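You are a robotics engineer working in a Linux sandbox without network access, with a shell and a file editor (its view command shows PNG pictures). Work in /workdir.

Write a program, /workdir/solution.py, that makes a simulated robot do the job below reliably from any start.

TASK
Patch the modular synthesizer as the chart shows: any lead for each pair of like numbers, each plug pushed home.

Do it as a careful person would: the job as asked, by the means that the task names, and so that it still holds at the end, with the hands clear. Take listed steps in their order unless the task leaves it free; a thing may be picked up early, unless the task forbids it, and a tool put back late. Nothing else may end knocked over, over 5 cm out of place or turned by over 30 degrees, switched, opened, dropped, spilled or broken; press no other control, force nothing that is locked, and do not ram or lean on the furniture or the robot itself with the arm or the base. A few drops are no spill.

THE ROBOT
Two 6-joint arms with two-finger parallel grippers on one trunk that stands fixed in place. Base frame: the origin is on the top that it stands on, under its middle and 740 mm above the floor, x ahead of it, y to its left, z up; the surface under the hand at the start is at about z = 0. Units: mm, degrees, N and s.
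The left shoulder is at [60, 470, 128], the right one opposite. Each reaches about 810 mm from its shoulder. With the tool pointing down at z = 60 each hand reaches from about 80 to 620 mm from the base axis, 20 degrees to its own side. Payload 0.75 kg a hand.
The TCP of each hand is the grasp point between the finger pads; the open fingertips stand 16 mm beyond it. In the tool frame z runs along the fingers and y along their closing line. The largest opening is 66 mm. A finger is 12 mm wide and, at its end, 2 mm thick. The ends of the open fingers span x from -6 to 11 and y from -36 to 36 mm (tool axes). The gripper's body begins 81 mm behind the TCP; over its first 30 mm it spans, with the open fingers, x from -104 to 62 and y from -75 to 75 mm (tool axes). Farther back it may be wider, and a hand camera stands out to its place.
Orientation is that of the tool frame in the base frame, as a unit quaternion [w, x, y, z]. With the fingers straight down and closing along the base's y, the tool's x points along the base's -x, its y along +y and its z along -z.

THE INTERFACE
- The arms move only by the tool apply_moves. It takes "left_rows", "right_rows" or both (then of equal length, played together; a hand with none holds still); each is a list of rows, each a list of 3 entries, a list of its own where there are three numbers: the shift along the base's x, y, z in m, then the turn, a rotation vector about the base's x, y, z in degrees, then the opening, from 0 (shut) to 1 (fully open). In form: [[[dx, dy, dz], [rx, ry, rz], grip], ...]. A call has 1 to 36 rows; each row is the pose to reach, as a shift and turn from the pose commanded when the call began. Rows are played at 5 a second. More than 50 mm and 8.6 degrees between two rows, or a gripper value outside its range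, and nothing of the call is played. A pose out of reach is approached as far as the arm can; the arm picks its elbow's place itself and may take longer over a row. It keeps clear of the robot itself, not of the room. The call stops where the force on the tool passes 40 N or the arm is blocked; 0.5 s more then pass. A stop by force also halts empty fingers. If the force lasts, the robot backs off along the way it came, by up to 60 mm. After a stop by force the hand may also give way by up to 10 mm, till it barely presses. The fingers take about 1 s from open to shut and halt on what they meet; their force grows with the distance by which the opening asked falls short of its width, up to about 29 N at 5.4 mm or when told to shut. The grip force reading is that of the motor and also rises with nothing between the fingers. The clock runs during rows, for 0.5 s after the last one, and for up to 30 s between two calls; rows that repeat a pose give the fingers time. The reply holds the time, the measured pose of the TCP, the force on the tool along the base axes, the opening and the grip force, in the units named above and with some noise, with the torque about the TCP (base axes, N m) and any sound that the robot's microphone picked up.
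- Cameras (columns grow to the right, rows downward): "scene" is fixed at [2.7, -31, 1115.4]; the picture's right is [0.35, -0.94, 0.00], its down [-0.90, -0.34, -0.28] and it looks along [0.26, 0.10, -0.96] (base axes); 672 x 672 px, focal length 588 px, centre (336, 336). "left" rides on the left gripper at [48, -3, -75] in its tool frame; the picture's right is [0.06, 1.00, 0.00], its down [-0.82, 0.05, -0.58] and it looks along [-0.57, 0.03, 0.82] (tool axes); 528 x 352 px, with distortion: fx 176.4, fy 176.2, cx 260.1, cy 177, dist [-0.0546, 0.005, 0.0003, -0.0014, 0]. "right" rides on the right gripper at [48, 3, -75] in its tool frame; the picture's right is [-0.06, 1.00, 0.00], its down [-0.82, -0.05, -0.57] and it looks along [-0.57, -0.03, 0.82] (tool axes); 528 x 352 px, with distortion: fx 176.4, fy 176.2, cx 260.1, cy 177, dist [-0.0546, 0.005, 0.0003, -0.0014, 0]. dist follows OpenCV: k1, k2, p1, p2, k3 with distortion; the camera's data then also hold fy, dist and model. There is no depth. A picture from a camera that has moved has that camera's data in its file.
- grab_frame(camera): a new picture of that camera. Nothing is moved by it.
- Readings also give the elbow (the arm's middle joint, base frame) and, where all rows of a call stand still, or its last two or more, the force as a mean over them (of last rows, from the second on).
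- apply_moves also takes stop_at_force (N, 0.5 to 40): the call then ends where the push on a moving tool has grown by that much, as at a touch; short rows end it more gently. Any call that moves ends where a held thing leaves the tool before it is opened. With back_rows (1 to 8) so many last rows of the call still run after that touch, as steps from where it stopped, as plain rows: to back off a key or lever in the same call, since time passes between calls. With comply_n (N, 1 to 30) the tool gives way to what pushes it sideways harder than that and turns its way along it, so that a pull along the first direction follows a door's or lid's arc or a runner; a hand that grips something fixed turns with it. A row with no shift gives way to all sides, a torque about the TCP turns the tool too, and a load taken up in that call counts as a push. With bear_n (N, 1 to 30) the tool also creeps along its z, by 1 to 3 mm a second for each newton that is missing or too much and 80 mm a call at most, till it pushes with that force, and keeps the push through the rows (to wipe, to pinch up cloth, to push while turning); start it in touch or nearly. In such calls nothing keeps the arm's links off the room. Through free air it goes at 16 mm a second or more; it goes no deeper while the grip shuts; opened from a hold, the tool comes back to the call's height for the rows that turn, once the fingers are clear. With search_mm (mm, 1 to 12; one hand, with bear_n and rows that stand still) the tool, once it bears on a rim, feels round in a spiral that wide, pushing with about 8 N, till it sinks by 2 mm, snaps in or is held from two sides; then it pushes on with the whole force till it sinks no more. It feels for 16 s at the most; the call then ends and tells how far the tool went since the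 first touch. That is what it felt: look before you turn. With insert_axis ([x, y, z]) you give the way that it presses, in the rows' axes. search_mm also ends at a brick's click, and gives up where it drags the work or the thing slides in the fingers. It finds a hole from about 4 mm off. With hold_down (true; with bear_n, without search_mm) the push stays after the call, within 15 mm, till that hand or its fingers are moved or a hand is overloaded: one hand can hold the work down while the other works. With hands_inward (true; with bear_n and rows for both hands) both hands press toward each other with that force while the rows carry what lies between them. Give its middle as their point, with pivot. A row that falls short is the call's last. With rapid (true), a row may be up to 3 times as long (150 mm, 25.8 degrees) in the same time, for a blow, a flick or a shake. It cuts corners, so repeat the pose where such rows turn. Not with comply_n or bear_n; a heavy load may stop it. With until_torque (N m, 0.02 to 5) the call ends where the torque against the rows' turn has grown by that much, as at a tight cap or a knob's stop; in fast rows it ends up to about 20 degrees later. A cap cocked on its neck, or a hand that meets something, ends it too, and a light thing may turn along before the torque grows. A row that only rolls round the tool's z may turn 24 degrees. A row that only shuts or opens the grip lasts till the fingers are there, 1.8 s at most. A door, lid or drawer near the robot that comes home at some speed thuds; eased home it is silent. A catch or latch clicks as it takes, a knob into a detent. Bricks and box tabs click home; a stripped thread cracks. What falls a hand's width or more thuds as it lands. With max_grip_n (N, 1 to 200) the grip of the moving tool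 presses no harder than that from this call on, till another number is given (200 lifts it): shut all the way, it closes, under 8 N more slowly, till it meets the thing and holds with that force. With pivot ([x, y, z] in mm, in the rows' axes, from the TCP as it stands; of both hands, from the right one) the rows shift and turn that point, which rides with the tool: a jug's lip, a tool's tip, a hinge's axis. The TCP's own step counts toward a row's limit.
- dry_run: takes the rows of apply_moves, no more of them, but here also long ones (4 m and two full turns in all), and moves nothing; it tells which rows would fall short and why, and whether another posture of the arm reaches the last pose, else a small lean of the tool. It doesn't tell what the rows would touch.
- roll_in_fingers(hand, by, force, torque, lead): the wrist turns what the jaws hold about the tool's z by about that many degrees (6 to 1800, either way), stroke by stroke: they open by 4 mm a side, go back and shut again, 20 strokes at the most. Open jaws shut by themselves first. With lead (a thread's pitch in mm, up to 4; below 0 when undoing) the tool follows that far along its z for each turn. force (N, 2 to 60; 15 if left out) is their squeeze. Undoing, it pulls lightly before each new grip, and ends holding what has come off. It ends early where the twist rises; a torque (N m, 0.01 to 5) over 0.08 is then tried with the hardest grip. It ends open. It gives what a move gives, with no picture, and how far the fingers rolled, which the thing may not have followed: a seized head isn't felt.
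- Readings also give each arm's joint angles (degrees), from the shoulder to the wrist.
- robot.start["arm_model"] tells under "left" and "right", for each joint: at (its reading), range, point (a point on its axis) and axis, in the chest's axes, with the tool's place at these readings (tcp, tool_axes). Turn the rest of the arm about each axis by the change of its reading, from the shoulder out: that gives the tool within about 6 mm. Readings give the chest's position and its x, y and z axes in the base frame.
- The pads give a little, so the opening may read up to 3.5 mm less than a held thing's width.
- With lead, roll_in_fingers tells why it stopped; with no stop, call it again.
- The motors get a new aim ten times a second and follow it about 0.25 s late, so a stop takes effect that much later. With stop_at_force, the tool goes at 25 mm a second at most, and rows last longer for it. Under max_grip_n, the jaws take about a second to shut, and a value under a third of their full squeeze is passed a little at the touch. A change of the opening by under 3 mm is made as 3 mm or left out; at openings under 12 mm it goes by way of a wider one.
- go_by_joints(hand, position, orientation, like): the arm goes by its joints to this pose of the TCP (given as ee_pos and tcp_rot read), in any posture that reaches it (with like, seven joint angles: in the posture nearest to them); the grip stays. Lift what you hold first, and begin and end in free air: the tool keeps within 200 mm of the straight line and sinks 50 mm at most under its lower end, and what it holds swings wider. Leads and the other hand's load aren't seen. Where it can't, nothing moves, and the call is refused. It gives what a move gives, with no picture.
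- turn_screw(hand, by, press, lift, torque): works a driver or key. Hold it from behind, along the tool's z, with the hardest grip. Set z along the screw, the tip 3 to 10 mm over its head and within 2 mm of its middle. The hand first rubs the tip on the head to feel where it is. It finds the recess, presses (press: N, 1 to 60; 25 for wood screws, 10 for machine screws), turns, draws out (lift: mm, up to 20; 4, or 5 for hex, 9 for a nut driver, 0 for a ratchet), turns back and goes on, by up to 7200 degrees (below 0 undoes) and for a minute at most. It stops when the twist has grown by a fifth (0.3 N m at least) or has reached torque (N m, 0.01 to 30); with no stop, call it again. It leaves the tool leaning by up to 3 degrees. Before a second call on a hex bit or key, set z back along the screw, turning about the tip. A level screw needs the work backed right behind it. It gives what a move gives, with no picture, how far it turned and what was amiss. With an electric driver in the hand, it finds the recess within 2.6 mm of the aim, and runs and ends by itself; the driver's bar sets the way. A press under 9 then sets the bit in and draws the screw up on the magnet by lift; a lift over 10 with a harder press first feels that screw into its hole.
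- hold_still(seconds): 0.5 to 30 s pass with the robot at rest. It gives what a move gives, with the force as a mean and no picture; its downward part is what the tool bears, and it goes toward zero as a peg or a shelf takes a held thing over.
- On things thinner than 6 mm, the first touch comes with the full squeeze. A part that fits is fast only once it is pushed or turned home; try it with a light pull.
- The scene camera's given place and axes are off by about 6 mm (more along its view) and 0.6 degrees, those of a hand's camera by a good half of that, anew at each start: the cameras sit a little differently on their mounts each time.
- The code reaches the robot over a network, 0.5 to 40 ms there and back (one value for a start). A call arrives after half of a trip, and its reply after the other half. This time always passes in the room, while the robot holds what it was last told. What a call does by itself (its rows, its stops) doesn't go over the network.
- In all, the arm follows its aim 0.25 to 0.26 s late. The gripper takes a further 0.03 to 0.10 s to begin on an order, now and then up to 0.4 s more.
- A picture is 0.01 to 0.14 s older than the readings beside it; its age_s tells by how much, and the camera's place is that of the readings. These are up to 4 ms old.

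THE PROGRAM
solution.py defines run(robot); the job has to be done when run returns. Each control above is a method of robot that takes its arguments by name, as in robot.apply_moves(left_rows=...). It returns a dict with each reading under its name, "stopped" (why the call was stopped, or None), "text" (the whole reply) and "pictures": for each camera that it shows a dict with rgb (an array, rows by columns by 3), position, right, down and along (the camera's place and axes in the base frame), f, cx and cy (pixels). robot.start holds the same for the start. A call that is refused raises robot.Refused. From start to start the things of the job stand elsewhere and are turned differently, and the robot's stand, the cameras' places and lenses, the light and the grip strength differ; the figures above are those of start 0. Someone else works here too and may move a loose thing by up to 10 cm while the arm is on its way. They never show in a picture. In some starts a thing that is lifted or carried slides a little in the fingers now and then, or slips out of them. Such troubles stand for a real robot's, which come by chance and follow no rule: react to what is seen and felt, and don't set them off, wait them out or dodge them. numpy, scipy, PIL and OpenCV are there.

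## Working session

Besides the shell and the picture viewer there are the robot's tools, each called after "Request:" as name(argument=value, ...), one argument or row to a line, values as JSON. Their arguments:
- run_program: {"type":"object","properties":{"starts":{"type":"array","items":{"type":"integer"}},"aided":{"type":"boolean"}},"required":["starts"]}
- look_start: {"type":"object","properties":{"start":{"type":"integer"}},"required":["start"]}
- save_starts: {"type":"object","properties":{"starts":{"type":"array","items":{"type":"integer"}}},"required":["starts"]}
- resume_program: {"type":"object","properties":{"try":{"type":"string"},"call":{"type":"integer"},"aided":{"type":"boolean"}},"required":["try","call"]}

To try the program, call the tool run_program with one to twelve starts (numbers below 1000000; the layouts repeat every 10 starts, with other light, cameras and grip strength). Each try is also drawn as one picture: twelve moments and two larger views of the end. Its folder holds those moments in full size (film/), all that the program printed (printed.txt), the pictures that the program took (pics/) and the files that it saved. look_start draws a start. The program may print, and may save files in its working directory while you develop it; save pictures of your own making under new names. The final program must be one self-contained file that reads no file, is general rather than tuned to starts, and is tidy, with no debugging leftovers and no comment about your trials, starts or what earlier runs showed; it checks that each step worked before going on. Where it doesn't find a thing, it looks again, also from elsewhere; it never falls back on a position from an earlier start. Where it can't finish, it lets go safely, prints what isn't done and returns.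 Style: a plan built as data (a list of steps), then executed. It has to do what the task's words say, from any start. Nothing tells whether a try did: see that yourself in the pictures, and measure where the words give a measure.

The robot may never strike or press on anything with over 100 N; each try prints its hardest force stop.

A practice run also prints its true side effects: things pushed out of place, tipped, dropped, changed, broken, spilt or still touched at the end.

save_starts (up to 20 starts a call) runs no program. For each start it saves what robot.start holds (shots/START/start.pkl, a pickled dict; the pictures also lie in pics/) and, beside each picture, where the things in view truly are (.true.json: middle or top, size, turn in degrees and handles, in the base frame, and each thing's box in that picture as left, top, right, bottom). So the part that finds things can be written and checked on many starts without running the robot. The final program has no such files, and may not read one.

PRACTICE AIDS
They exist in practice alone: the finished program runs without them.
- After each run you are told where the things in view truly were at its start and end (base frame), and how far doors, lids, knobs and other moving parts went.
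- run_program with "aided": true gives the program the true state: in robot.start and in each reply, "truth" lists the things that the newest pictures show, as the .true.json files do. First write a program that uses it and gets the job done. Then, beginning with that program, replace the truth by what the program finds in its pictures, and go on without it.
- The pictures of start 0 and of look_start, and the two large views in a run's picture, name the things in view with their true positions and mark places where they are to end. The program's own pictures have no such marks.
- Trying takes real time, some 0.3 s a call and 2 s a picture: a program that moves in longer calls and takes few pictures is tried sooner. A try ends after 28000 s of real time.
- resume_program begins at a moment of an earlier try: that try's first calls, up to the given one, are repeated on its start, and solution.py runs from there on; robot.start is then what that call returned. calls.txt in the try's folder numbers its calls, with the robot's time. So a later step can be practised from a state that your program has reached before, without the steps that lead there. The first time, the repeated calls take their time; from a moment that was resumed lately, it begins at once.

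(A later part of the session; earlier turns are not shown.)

```bash
cd /workdir && wc -l src/*.py && cat src/70_job.py
```

```text
   84 src/05_dev.py
  178 src/10_geometry.py
  323 src/20_arm.py
  142 src/30_panel.py
   73 src/40_chart.py
  209 src/50_plugs.py
   34 src/60_room.py
  691 src/70_job.py
 1734 total


# ---------------------------------------------------------------- the job

FINGER_CORNERS = np.array([[-3.3, 0, 16], [8.7, 0, 16]])    # in the tool's frame
CLOSING = np.array([0.0, 1.0, 0.0])  # the line along which the fingers close
PICK_ALONG = -3.0                    # where on a lying plug the fingers come down
HOLD = np.array([2.7, 0, 7.0])       # the point of the tool that takes a hanging plug ...
HOLD_ALONG = -5.0                    # ... and the place on the plug that it takes
HOLD_TILT = 53.0                     # the tool's tilt when it holds a plug upright
WELL_HELD = Plug(HOLD - HOLD_ALONG * spin(1, HOLD_TILT) @ UP, spin(1, HOLD_TILT) @ UP)
INWARD = 60.0                        # how far the hands head toward each other when they share a lead
SWING_TIME = 1.05                    # of a hanging lead
HANG = np.array([55.0, 0, -300.0])   # where one plug hangs, from the hand that holds the other

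# How a lead can be taken from the table: what to look for, and stances (heading along or against it, and tilt).
Take = collections.namedtuple('Take', 'find least stances')
BY_PLUG = Take(lying_plugs, 0.5, [(-1, -38), (-1, -33), (-1, -43)])
BY_CORD = Take(lying_cords, 0.25, [(way, tilt) for tilt in (0, 15, -15) for way in (1, -1)])

# Forces down a plug, each with the sideways force by which it is rocked meanwhile.
PUSHES = [(10, 0), (19, 0), (21, 4), (24, 6), (28, 8)]
SHOULDER_PUSHES = [(10, 0), (20, 0), (26, 5), (31, 8), (33, 10)]
PULLS = [(-8, 0), (-14, 3), (-20, 5), (-26, 6), (-32, 6)]
ROCKING = np.vstack([level(np.arange(0, 361, 36.0)), np.zeros((3, 3))])

# Stations for the left arm; the right arm has them mirrored.
PARK = (260, 300, 230, 0, 0)
HALF_WAY = (180, 85, 315, -48, 42)
LOOKING, SHOWING = (230, 58, 255, -45, 50), (230, 58, 215, -45, 50)
TABLE_VIEWS = [(160, 220, 160, -10, 0), (270, 300, 160, -10, 0), (360, 340, 160, -10, 10),
               (450, 380, 160, -10, 20), (520, 400, 150, -10, 25), (170, 90, 190, -45, 0)]
SEARCH_VIEWS = [(290, 60, 165, 0, -10), (300, 20, 175, 0, 0), (240, 20, 180, 0, -5), (280, 130, 190, 0, -10)]
PANEL_VIEWS = [(70, 110, 70, 0, -25), (20, 60, 60, -30, 0), (0, 20, 90, -80, 5), (20, 40, 75, -50, 45),
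               (20, 110, 75, -25, 45), (0, -40, 50, 0, 50), (0, 90, 100, -70, 30), (20, 120, 130, 0, 0),
               (20, 150, 90, 50, -30), (0, 150, 80, 90, -40), (0, 170, 140, 80, -20)]
CHART_VIEWS = [(350, 0, 255, 0, 65), (300, 40, 260, 0, 68), (380, -30, 250, -5, 65), (260, 0, 270, 0, 65)]


def mirrored(arm, view):
    x, y, z, heading, tilt = view
    return np.array([x, arm.sense * y, z, arm.sense * heading, tilt, 0.0])


def backed_off(station):
    return station + np.r_[20 * UP - 25 * level(station[3]), 0, 0, 0]


def holds_plug(arm):
    return 7 < arm.width < 11


def holds_anything(arm):
    return 1 < arm.width < 11


def slant(plug):
    """The angle between a plug, given in the tool's frame, and the fingers."""
    return np.degrees(np.arctan2(plug.axis[0], plug.axis[2]))


def outward(plug):
    """The way across a held plug and out of the fingers."""
    return np.cross(plug.axis, CLOSING)


def sits_well(plug):
    """Whether a plug, given in the tool's frame, is held firmly and so that it can be put in upright."""
    off = plug.at(HOLD_ALONG) - HOLD
    return 44 < slant(plug) < 60 and -10 < off @ outward(plug) < 8.5 and -7 < off @ plug.axis < 8


class Job:
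    """What is known of the desk, and the things that the robot can do there."""

    def __init__(self, robot):
        self.robot = robot
        self.arms = {side: Arm(robot, side) for side in SIDES}
        self.panel = self.chart = None
        self.sightings, self.pairs = [], []
        self.plugged = {}       # for each jack with a plug in it, whether that has snapped home
        self.held = {}          # for each arm, the plug that it holds upright, in the tool's frame
        self.tone = None        # of the lead in hand
        self.used_tones = []    # of the leads that are plugged in
        self.ways_up = {}       # for a hand that is down at the table, the stations that lead back
        self.views = [(arm, view) for view in TABLE_VIEWS for arm in self.arms.values()]

    def other(self, arm):
        return next(a for a in self.arms.values() if a is not arm)

    @property
    def table(self):
        return self.panel.p[2] - CASE_HEIGHT

    def off_things(self, points):
        return np.minimum(off_case(self.panel, points), off_chart(self.chart, points))

    def room_along(self, arm, stations):
        """The least room between the hand and the things on the desk, on its way through stations."""
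        q = arm.route(stations)
        if q is None:
            return -np.inf
        poses = arm.model.true_pose(q[1:])
        return self.off_things(poses.p[:, None] + HAND @ np.swapaxes(poses.axes, 1, 2)).min()

    # ------------------------------------------------------------ looking round

    def park(self, _=None):
        travel({arm: [mirrored(arm, PARK)] for arm in self.arms.values()})

    def sight_jacks(self, picture, found):
        """Add a sighting of the jacks, and fit the arms and the panel anew."""
        found = found and sharpen(picture, self.panel or level_fit(JACKS[found[0]], picture.on_level(found[1], 48)), *found)
        if not found:
            return False
        self.sightings.append((picture, *found))
        self.panel, misfits = adjust({side: arm.model for side, arm in self.arms.items()},
                                     self.panel or level_fit(JACKS[found[0]], picture.on_level(found[1], 48)), self.sightings)
        trace('calib', len(found[0]), misfits.max(), self.panel.p)    #DEV
        return True

    def get_bearings(self, side):
        """Find the synthesizer, and learn from views of its jacks where this hand truly is."""
        arm = self.arms[side]
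        for view in SEARCH_VIEWS:
            arm.go(mirrored(arm, view), rest=2)
            picture = arm.look()
            if self.sight_jacks(picture, find_jacks(picture, 48)):
                break
        else:
            raise Setback('the synthesizer is not to be seen')
        for view in PANEL_VIEWS:
            station = mirrored(arm, view)
            station[:3] = self.panel.out(station[:3])
            if arm.reaches(station):
                arm.go(station, rest=2)
                picture = arm.look()
                self.sight_jacks(picture, measure_jacks(picture, self.panel, 12))
        arm.go(mirrored(arm, PARK))

    def read_chart(self, _):
        for view, arm in itertools.product(CHART_VIEWS, self.arms.values()):
            arm.go(mirrored(arm, (290, 200, 240, 0, 15)), mirrored(arm, view), rest=2)
            picture = arm.look()
            arm.go(mirrored(arm, (290, 200, 240, 0, 15)), mirrored(arm, PARK))
            found = find_chart(picture, self.table)
            pairs = found and like_numbers(picture, *found)
            if pairs:
                self.chart = found[0]
                self.pairs = sorted(pairs, key=lambda p: (sum(k >= COLUMNS for k in p), abs(JACKS[p[0], 1] - JACKS[p[1], 1])))
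                snap(self, 'chart')    #DEV
                return
        raise Setback('the chart cannot be read')

    # ------------------------------------------------------------ fetching a lead

    def on_table(self, picture, take):
        """The plugs, or the pieces of cord, that a picture shows on the table; the handiest first."""
        def drawback(thing):
            if take is BY_PLUG:
                return thing.centre[0] / 300 - thing.merit + 3 * clutter(picture, thing)
            novelty = min([norm((thing.tone - tone) * [0.5, 1, 1]) for tone in self.used_tones] + [0.4])
            return -thing.merit * novelty * min(self.off_things(thing.centre), 100)

        plane = grid(np.arange(-60, 200, 2.0), np.arange(-200, 200, 2.0), self.table + RADIUS) + picture.frame.p * [1, 1, 0]
        things = [thing for thing in take.find(picture, plane, take.least) if off_robot(thing.centre) > 0
                  and self.off_things(np.linspace(thing.centre, picture.frame.p, 40)).min() > 2]
        return sorted(things, key=drawback)

    def way_down(self, arm, thing, take):
        """Stations from where the hand is, down to a thing on the table; None if there is no room or no reach."""
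        here = arm.station()
        for bank, (way, tilt) in itertools.product((0, -10, 10, -20, 20), take.stances):
            lowest = FINGER_CORNERS[np.argmin(FINGER_CORNERS @ attitude(0, tilt)[2])]
            place = np.r_[thing.at(PICK_ALONG)[:2], self.table + abs(bank) / 8]
            station = arm.station(pose_at(station_for(place, lowest, bearing(way * thing.axis), tilt, bank)))
            over = station - np.r_[30 * attitude(*station[3:])[:, 2], 0, 0, 0]
            if self.room_along(arm, [over, over, station]) < 5 or not arm.model.admits(pose_at(station)):
                continue
            turned = np.r_[here[:3], station[3], 0, 0]
            for detour in ([], [turned, np.r_[over[:2], 150, over[3:]]], [turned, np.r_[here[:2], 80, over[3:]]]):
                if self.room_along(arm, [here, *detour, over, station]) > 5 and arm.may(*detour, over, station):
                    return [*detour, over, station]
        return None

    def search(self, take):
        """Look over the table, view by view, till a lead has been taken. Returns the arm that holds it, or None."""
        for _ in range(len(self.views)):
            arm, view = self.views[0]
            arm.opening = FULL_OPENING
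            travel({arm: [mirrored(arm, PARK), mirrored(arm, view)], self.other(arm): [mirrored(self.other(arm), PARK)] * 2}, rest=2)
            things = self.on_table(arm.look(), take)[:8]
            trace('plugs', *[np.r_[p.centre[:2], p.merit] for p in things[:4]])    #DEV
            ways = ((thing, self.way_down(arm, thing, take)) for thing in things)
            for thing, way in itertools.islice(((thing, way) for thing, way in ways if way), 3):
                if self.pick(arm, thing, take, way):
                    return arm
            self.views.append(self.views.pop(0))
        return None

    def pick(self, arm, thing, take, way):
        """Look at a plug or a piece of cord from close by, and take it up. Tells whether that worked."""
        self.ways_up[arm] = way[-2::-1] + [arm.station()]
        arm.opening = FULL_OPENING
        arm.go(*way[:-1], rest=2)
        around = grid(np.arange(-36, 37, 2.0), np.arange(-36, 37, 2.0), self.table + RADIUS) + thing.centre * [1, 1, 0]
        found = min(take.find(arm.look(), around, 0.6 * take.least), default=None,
                    key=lambda seen: norm(seen.centre - thing.centre) - 30 * seen.merit)
        trace('pick', found and found.merit, found and found.centre, thing.centre, way[-1][3:])    #DEV
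        way = found and self.way_down(arm, found, take)
        if way:
            self.ways_up[arm][:0] = way[-2::-1]
            arm.opening = 19
            down = [way[-1] + np.r_[z * UP, 0, 0, 0] for z in (14, 10, 7, 5, 3.5)]
            arm.go(*way[:-1], down[0], rest=3)
            for _ in range(3):
                if norm((arm.station() - down[0])[:2]) > 1.5:
                    arm.go(down[0], rest=1)
            arm.go(*down[1:], rest=2)
            arm.feel_down(np.zeros(3), way[-1][2] - (3 if take is BY_PLUG else 7), min(arm.force[2], 3) + 3)
            trace('down', arm, (arm.station()[:3] - way[-1][:3]) @ spin(2, way[-1][3]))    #DEV
            found.centre[2] += arm.pose.p[2] - way[-1][2]
            self.tone = found.tone
            if take is BY_PLUG:
                self.take_hold(arm, found)
            else:
                arm.grip(0)
                trace('shut', arm.width)    #DEV
        self.rise(arm)
        if holds_anything(arm):
            self.lift(arm, thing.centre)
        return holds_anything(arm)

    def lift(self, arm, place):
        """Lift a lead that was taken at that place over the open table, where any other that lay across it drops off."""
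        x, y = np.clip(place[0], 290, 480), np.clip(abs(place[1]) + 130, 330, 420)
        arm.go(mirrored(arm, (x, y, 220, -10, 10)), mirrored(arm, (x, y, 450, -10, 30)), rest=3)

    def lay_out(self, arm):
        """Lay the lead that hangs from this hand on the open table, with its far end toward the synthesizer."""
        starts = [(x, y) for y in range(215, 400, 15) for x in (300, 250, 350)]
        x, y = next((xy for xy in starts if self.off_things(mirrored(arm, (*xy, 0, 0, 0))[:3]) > 55), starts[-1])
        sweep = [(x, y, 410, -20, 15), (x + 20, y + 40, 240, -10, 0), (x + 90, 455, 50, -10, 0), (x + 90, 455, 36, -10, 0)]
        arm.go(mirrored(arm, sweep[0]), rest=5)
        arm.go(*[mirrored(arm, view) + np.r_[self.table * UP, 0, 0, 0] for view in sweep[1:]], pace=0.6)
        arm.grip(FULL_OPENING)
        self.held.pop(arm, None)
        self.rise(arm)
        self.views.sort(key=lambda own: (own[0] is not arm, abs(own[1][0] - x)))

    def rise(self, arm):
        """Lift a hand clear of the things on the desk: by the way that it came down, or else straight up."""
        here, height = arm.station(), self.panel.p[2] + 130
        tops = [np.r_[here[:2], height, here[3:] * shrink] for shrink in ([1, 1, 1], [0.5, 0.7, 0], [0, 0.3, 0])]
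        way = self.ways_up.get(arm) or [next(filter(arm.reaches, tops), tops[0])]
        way = [station for station in way if station[2] > here[2]]
        if way:
            arm.go(*way)
        self.ways_up.pop(arm, None)

    def take_hold(self, arm, plug):
        """Shut the fingers on a plug; they open again if they have missed it."""
        opening = arm.opening
        arm.grip(0)
        trace('shut', arm.width)    #DEV
        if holds_plug(arm):
            plug = plug.carried(arm.pose.inverse())
            self.held[arm] = Plug(plug.centre * [1, 0, 1], plug.axis * [1, 0, 1], plug.tone)
        else:
            arm.grip(opening)

    def take_lead(self, _):
        """Take a free lead by a plug. If no plug lies so that it can be taken, a lead is laid out anew."""
        for _ in range(4):
            if self.held or self.search(BY_PLUG):
                return
            arm = self.search(BY_CORD)
            if arm is None:
                break
            self.lay_out(arm)
            scene(self)    #DEV
        raise Setback('no free lead is to be had')

    # ------------------------------------------------------------ a plug for each hand

    def hanging_place(self, arm):
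        """Where this hand takes a hanging plug."""
        return np.array([165.0, -50.0 * arm.sense, self.panel.p[2] + 105])

    def aloft(self, arm):
        """The station from which the far plug of the lead in this hand hangs at the other hand's hanging place."""
        heading = -INWARD * arm.sense
< truncated lines 303-402 >
...ING)
        del self.held[arm]
        arm.go(self.beside(arm, self.hanging_place(arm), -70, 0, 40, 65), pace=0.5)

    def check_holds(self, _):
        """Let each hand look at the other's plug, and again from elsewhere if one sits badly. That is taken anew."""
        for _ in range(4):
            for shift in ([0, 0, 0], [25, 0, 0]):
                seen = self.look_at_holds(shift)
                badly = [arm for arm, plug in seen.items() if not sits_well(plug)]
                if not badly:
                    self.held = seen
                    snap(self, 'both')    #DEV
                    return
            trace('ANEW', badly[0].side)    #DEV
            self.let_hang(badly[0])
            self.take_other_end(None)
        raise Setback('a plug sits badly in the fingers')

    def look_at_holds(self, shift):
        """For each arm, its plug as both hands see it."""
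        pictures, seen = {}, {}
        for arm in self.arms.values():
            other = self.other(arm)
            travel({arm: [mirrored(arm, LOOKING)], other: [mirrored(other, SHOWING) + np.r_[shift, 0, 0, 0]]}, rest=2)
            picture = arm.look()
            self.check_hold(arm, picture)
            pictures[other] = picture.placed(other.pose.inverse() @ picture.frame)
        for arm, was in self.held.items():
            note('face', (pictures[arm].n, pictures[arm].frame.p, pictures[arm].frame.axes, was.centre, was.axis, self.tone))    #DEV
            plug = match_held(pictures[arm], was, (5, 13), CLOSING, 22)
            seen[arm] = Plug(plug.at((was.centre - plug.centre) @ plug.axis), plug.axis)
            trace('aside', arm.side, plug.merit, (plug.at(HOLD_ALONG) - HOLD) @ np.c_[outward(plug), plug.axis], slant(plug), (plug.at(TIP) - was.at(TIP)) @ outward(was))    #DEV
        return seen

    def check_hold(self, arm, picture):
        """Measure anew, with the hand's own camera, how far along the plug the fingers hold it."""
        if not holds_plug(arm):
            raise Setback('a plug has slipped out')
        was = Plug(self.held[arm].centre * [1, 0, 1], self.held[arm].axis * [1, 0, 1])
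        picture = picture.placed(arm.model.camera())
        plug = match_held(picture, was, (14, 1.5), outward(was), 0)
        self.held[arm] = fit_plug([picture], plug, [outward(was), was.axis], (100, 25, 100))
        trace('hold', plug.merit, (plug.at(HOLD_ALONG) - HOLD) @ np.c_[outward(plug), plug.axis], (plug.centre - was.centre) @ was.axis, slant(plug), arm.width, truly(plug.carried(arm.pose)))    #DEV
        note('hold', (picture.n, was.centre, was.axis, plug.centre, plug.axis, self.tone))    #DEV

    # ------------------------------------------------------------ plugging in

    def ends(self, number):
        """The arm and the jack for each end of a pair, in the order of plugging in: back row and outer side first."""
        ends = zip(self.arms.values(), sorted(self.pairs[number], key=lambda k: -JACKS[k, 1]))
        return sorted(ends, key=lambda end: (end[1] >= COLUMNS, -end[0].sense * JACKS[end[1], 1]))

    def ends_home(self, number):
        """How many ends of a pair, in their order, have snapped home."""
        return len(list(itertools.takewhile(self.plugged.get, [jack for _, jack in self.ends(number)])))

    def check_panel(self, _):
        """Look down on the jacks. If they are not where they were, find them anew."""
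        travel({arm: [np.r_[self.panel.out([-30, 100 * arm.sense, 150]), -15 * arm.sense, 15, 0]]
                for arm in self.arms.values()}, rest=2)
        for arm in self.arms.values():
            picture = arm.look()
            indices, pixels = measure_jacks(picture, self.panel, 6)
            trace('free', indices, (picture.on_level(pixels, self.panel.p[2]) - self.panel.out(JACKS[indices])).mean(0) if len(indices) else '')    #DEV
            if 2 * len(indices) > len(JACKS) - len(self.plugged):
                return
            found = find_jacks(picture, self.panel.p[2])
            if found:
                self.panel = level_fit(JACKS[found[0]], picture.on_level(found[1], self.panel.p[2]))
                trace('MOVED', self.panel.p)    #DEV
                return

    def over_jack(self, arm, place, heading):
        """The station that holds this hand's plug upright with its tip at a place."""
        plug = self.held.get(arm, WELL_HELD)
        return station_for(place, plug.at(TIP), heading, slant(plug), -np.degrees(np.clip(plug.axis[1], -0.04, 0.04)))

    def heading_for(self, arm, place, skew=5):
        """A heading that much askew to the rows, or as near to that as the arm reaches with its wrist well bent."""
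        for tried in sorted(range(-19, 46, 4), key=lambda angle: abs(angle - skew)):
            heading = bearing(self.panel.axes[:, 0]) - tried * arm.sense
            q = arm.model.joints_for(pose_at([self.over_jack(arm, place + z * UP, heading) for z in (110, -25)]))
            if q[:, 4].min() > 25 and arm.model.margins(q).min() > 1:
                return heading
        raise Setback('a jack is out of reach')

    def come_over(self, end, other_end):
        """Bring one hand over its jack, and the other to wait beside it."""
        (a, j), (b, k) = end, other_end
        place = self.panel.out(JACKS[j])
        wait = self.panel.out([JACKS[k, 0] + 30, JACKS[j, 1] + b.sense * max(175, abs(JACKS[j, 1] - JACKS[k, 1])), 0])
        heading, aside = self.heading_for(a, place), self.heading_for(b, wait, 21)
        trace('patch', j, k, bearing(self.panel.axes[:, 0]), heading, aside)    #DEV
        travel({a: [self.over_jack(a, place + z * UP, heading) for z in (110, 50)],
                b: [self.over_jack(b, wait + z * UP, aside) for z in (110, 70)]})

    def feel_for_jack(self, arm, place, heading):
        """Dip the plug at the likeliest spot, again and again, till its tip sinks in. Tells whether it did."""
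        frame, tip = Frame(place, spin(2, heading)), self.held[arm].at(TIP)
        spots = grid(np.arange(-8, 8.1, 0.5), np.arange(-4, 4.1, 0.5))
        chance = (1 + norm(spots / [3.5, 1.4, 1]) ** 2) ** -2.0
        for _ in range(10):
            aim = spots.reshape(-1, 3)[ndi.gaussian_filter(chance, 2).argmax()]
            arm.take_aim(tip, frame.out(aim), 3, 0.5)
            arm.lower(tip, max(frame.into(arm.pose.out(tip))[2] - 2.5, 1.8))
            arm.feel_down(tip, place[2] - 4.5, 6)
            landed = frame.into(arm.pose.out(tip))
            trace('peck', aim[:2], landed, arm.force)    #DEV
            note('peck', (len(_T['pics']), place, heading, landed, arm.force))    #DEV
            if landed[2] < -3:
                return True
            chance *= 1 - 0.9 * np.exp(-(norm((spots - landed)[..., :2]) / 1.4) ** 4)
            arm.lower(tip, -8)
        return False

    def bear(self, arm, heading, pushes, far_enough):
        """Push a plug down, or pull it up, with rising force and without canting it. Tells whether it snapped."""
        plug, sideways = self.held[arm], np.zeros(3)
        start = arm.pose.out(plug.at(TIP))
        for force, rocking in pushes:
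            upright = pose_at(self.over_jack(arm, np.r_[start[:2], arm.pose.out(plug.at(TIP))[2]], heading))
            arm.press(upright, plug.at(BODY), sideways - force * UP + (rocking * ROCKING if rocking else np.zeros((4, 3))))
            sideways += 0.5 * arm.force * [1, 1, 0]
            moved, snapped = arm.pose.out(plug.at(TIP)) - start, 'snap' in arm.reply.get('heard', '')
            trace('push', force, moved @ spin(2, heading), arm.station()[5], arm.force, arm.reply.get('heard'), truly(self.held[arm].carried(arm.pose), arm))    #DEV
            if snapped or abs(moved[2]) > far_enough or norm(moved[:2]) > 7:
                break
        arm.press(arm.pose, HOLD, np.zeros((2, 3)))
        return snapped

    def take_standing(self, arm, jack, place, heading, height):
        """Shut the fingers, that high over the panel, on a plug that stands in its jack. Tells whether one does."""
        grasp = station_for(place + height * UP, HOLD, heading, HOLD_TILT)
        arm.opening = 22
        arm.go(backed_off(grasp))
        arm.settle(grasp, 1.5)
        arm.grip(0)
        self.held[arm] = Plug(place + BODY * UP, -UP).carried(arm.pose.inverse())
        if not holds_anything(arm):
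            del self.plugged[jack]
        return jack in self.plugged

    def let_go(self, arm):
        arm.grip(22)
        del self.held[arm]
        arm.go(backed_off(arm.station()), rest=1)

    def plug_in(self, arm, jack):
        """Find the jack with the plug's tip and push the plug home; by its shoulder, if it slides in the fingers."""
        heading = self.heading_for(arm, self.panel.out(JACKS[jack]))
        for _ in range(2):
            place = self.panel.out(JACKS[jack])
            arm.go(self.over_jack(arm, place + (12 if jack < COLUMNS else 9) * UP, heading), rest=2)
            picture = arm.look()
            self.check_hold(arm, picture)
            note('hover', (picture.n, jack, self.held[arm].centre, self.held[arm].axis))    #DEV
            indices, pixels = measure_jacks(picture, self.panel, 5, [jack])
            if len(indices):
                trace('jack', picture.on_level(pixels[0], place[2]) - place)    #DEV
                place = picture.on_level(pixels[0], place[2])
            if self.feel_for_jack(arm, place, heading):
                break
        else:
            raise Setback('a plug does not find its jack')
        self.plugged[jack] = self.bear(arm, heading, PUSHES, 13)
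        self.let_go(arm)
        trace('seated', jack, self.plugged[jack])    #DEV
        if not self.plugged[jack]:
            if self.take_standing(arm, jack, place, heading, 45):
                self.plugged[jack] = self.bear(arm, heading, SHOULDER_PUSHES, 20)
            self.let_go(arm)
        if not self.plugged.get(jack):
            raise Setback('a plug has not snapped home')
        self.rise(arm)
        arm.opening = FULL_OPENING
        arm.go(mirrored(arm, (250, 170, 230, 0, 15)), mirrored(arm, PARK))

    def pull_out(self, arm, jack):
        place = self.panel.out(JACKS[jack])
        heading = self.heading_for(arm, place)
        if self.take_standing(arm, jack, place, heading, BODY - HOLD_ALONG + 2):
            self.bear(arm, heading, PULLS, 14)
        if holds_plug(arm) and arm.pose.out(self.held[arm].at(TIP))[2] > place[2] - 2:
            del self.plugged[jack]
        else:
            self.let_go(arm)
        self.rise(arm)

    def free_lead(self, number):
        """Take out again a lead that an earlier attempt has left half plugged in."""
        ends = self.ends(number)
        for end, other_end in (ends[::-1], ends):
            if end[1] in self.plugged:
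                self.come_over(end, other_end)
                self.pull_out(*end)

    def plug_first(self, number):
        self.come_over(*self.ends(number))
        self.plug_in(*self.ends(number)[0])
        snap(self, 'half')    #DEV

    def plug_second(self, number):
        _, (arm, jack) = self.ends(number)
        if arm not in self.held:
            raise Setback('the free end of a lead is not in hand')
        place = self.panel.out(JACKS[jack])
        arm.go(self.over_jack(arm, place + 60 * UP, self.heading_for(arm, place)))
        self.plug_in(arm, jack)
        self.used_tones.append(self.tone)
        scene(self)    #DEV
        snap(self, 'done')    #DEV

    # ------------------------------------------------------------ after a setback

    def recover(self):
        """Find out what the hands still hold, and lift them clear."""
        for arm in self.arms.values():
            arm.grip(arm.opening)
            if not holds_plug(arm):
                self.held.pop(arm, None)
        for arm in self.arms.values():
            dangling = holds_anything(arm) and not self.held and len(self.plugged) % 2 == 0
            if arm not in self.held and not dangling:
                arm.grip(max(arm.width, 22))
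            self.rise(arm)
            if dangling:
                self.put_away(arm)

    def put_away(self, arm):
        self.other(arm).go(mirrored(self.other(arm), PARK))
        self.lay_out(arm)

    def give_up(self, _):
        """Put down what the hands hold: a free lead on the table, the loose end of another on the panel."""
        self.recover()
        for arm in list(self.held):
            if len(self.plugged) % 2:
                place = self.panel.out([CASE_FRONT + 15, 80 * arm.sense, 0])
                arm.go(*[self.over_jack(arm, place + z * UP, self.heading_for(arm, place)) for z in (100, 8)])
                self.let_go(arm)
                self.rise(arm)
            elif len(self.held) == 2:
                self.let_hang(arm)
            else:
                self.put_away(arm)


# ---------------------------------------------------------------- the plan

# A step is needed till so many ends of its pair are home. After a setback, work goes on from the step called restart.
Step = collections.namedtuple('Step', 'action subject ends restart')
SURVEY = [(Job.park, None), (Job.get_bearings, 'left'), (Job.get_bearings, 'right'), (Job.read_chart, None)]
PATCHING = [(Job.free_lead, 2), (Job.take_lead, 1), (Job.take_other_end, 1), (Job.check_holds, 1),
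            (Job.check_panel, 1), (Job.plug_first, 1), (Job.plug_second, 2)]
ENDING = [Step(Job.give_up, None, None, 0), Step(Job.park, None, None, 1)]
TRIES = 8


def make_plan():
    plan = [Step(action, subject, None, n) for n, (action, subject) in enumerate(SURVEY)]
    for number in range(COLUMNS):
        plan += [Step(action, number, ends, len(plan)) for action, ends in PATCHING]
    return plan


def execute(job, plan):
    """Carry out the steps, till all are done or one has failed too often."""
    n, setbacks, shaken = 0, collections.Counter(), False
    n = _T.pop('first', 0)    #DEV
    while n < len(plan):
        step = plan[n]
        try:
            if shaken:
                shaken = False
                job.recover()
                snap(job, 'recovered')    #DEV
            if step.ends is None or job.ends_home(step.subject) < step.ends:
                step.action(job, step.subject)
            n += 1
        except (Setback, job.robot.Refused) as trouble:
            trace('SETBACK', step.action.__name__, step.subject, trouble)    #DEV
            scene(job)    #DEV
            n, shaken = step.restart, True
            setbacks[n] += 1
            if setbacks[n] == TRIES:
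                print(f'Giving up: {trouble}.')
                return


def run(robot):
    job = Job(robot)
    job = _T.get('job', job)    #DEV
    execute(job, make_plan())
    execute(job, ENDING)
    if not job.pairs:
        print('Not done: no lead is plugged in.')
    for number, pair in enumerate(job.pairs):
        if job.ends_home(number) < 2:
            print('Not done: the lead between', ' and '.join(f'jack {k % COLUMNS + 1} of row {k // COLUMNS + 1}' for k in pair))
```

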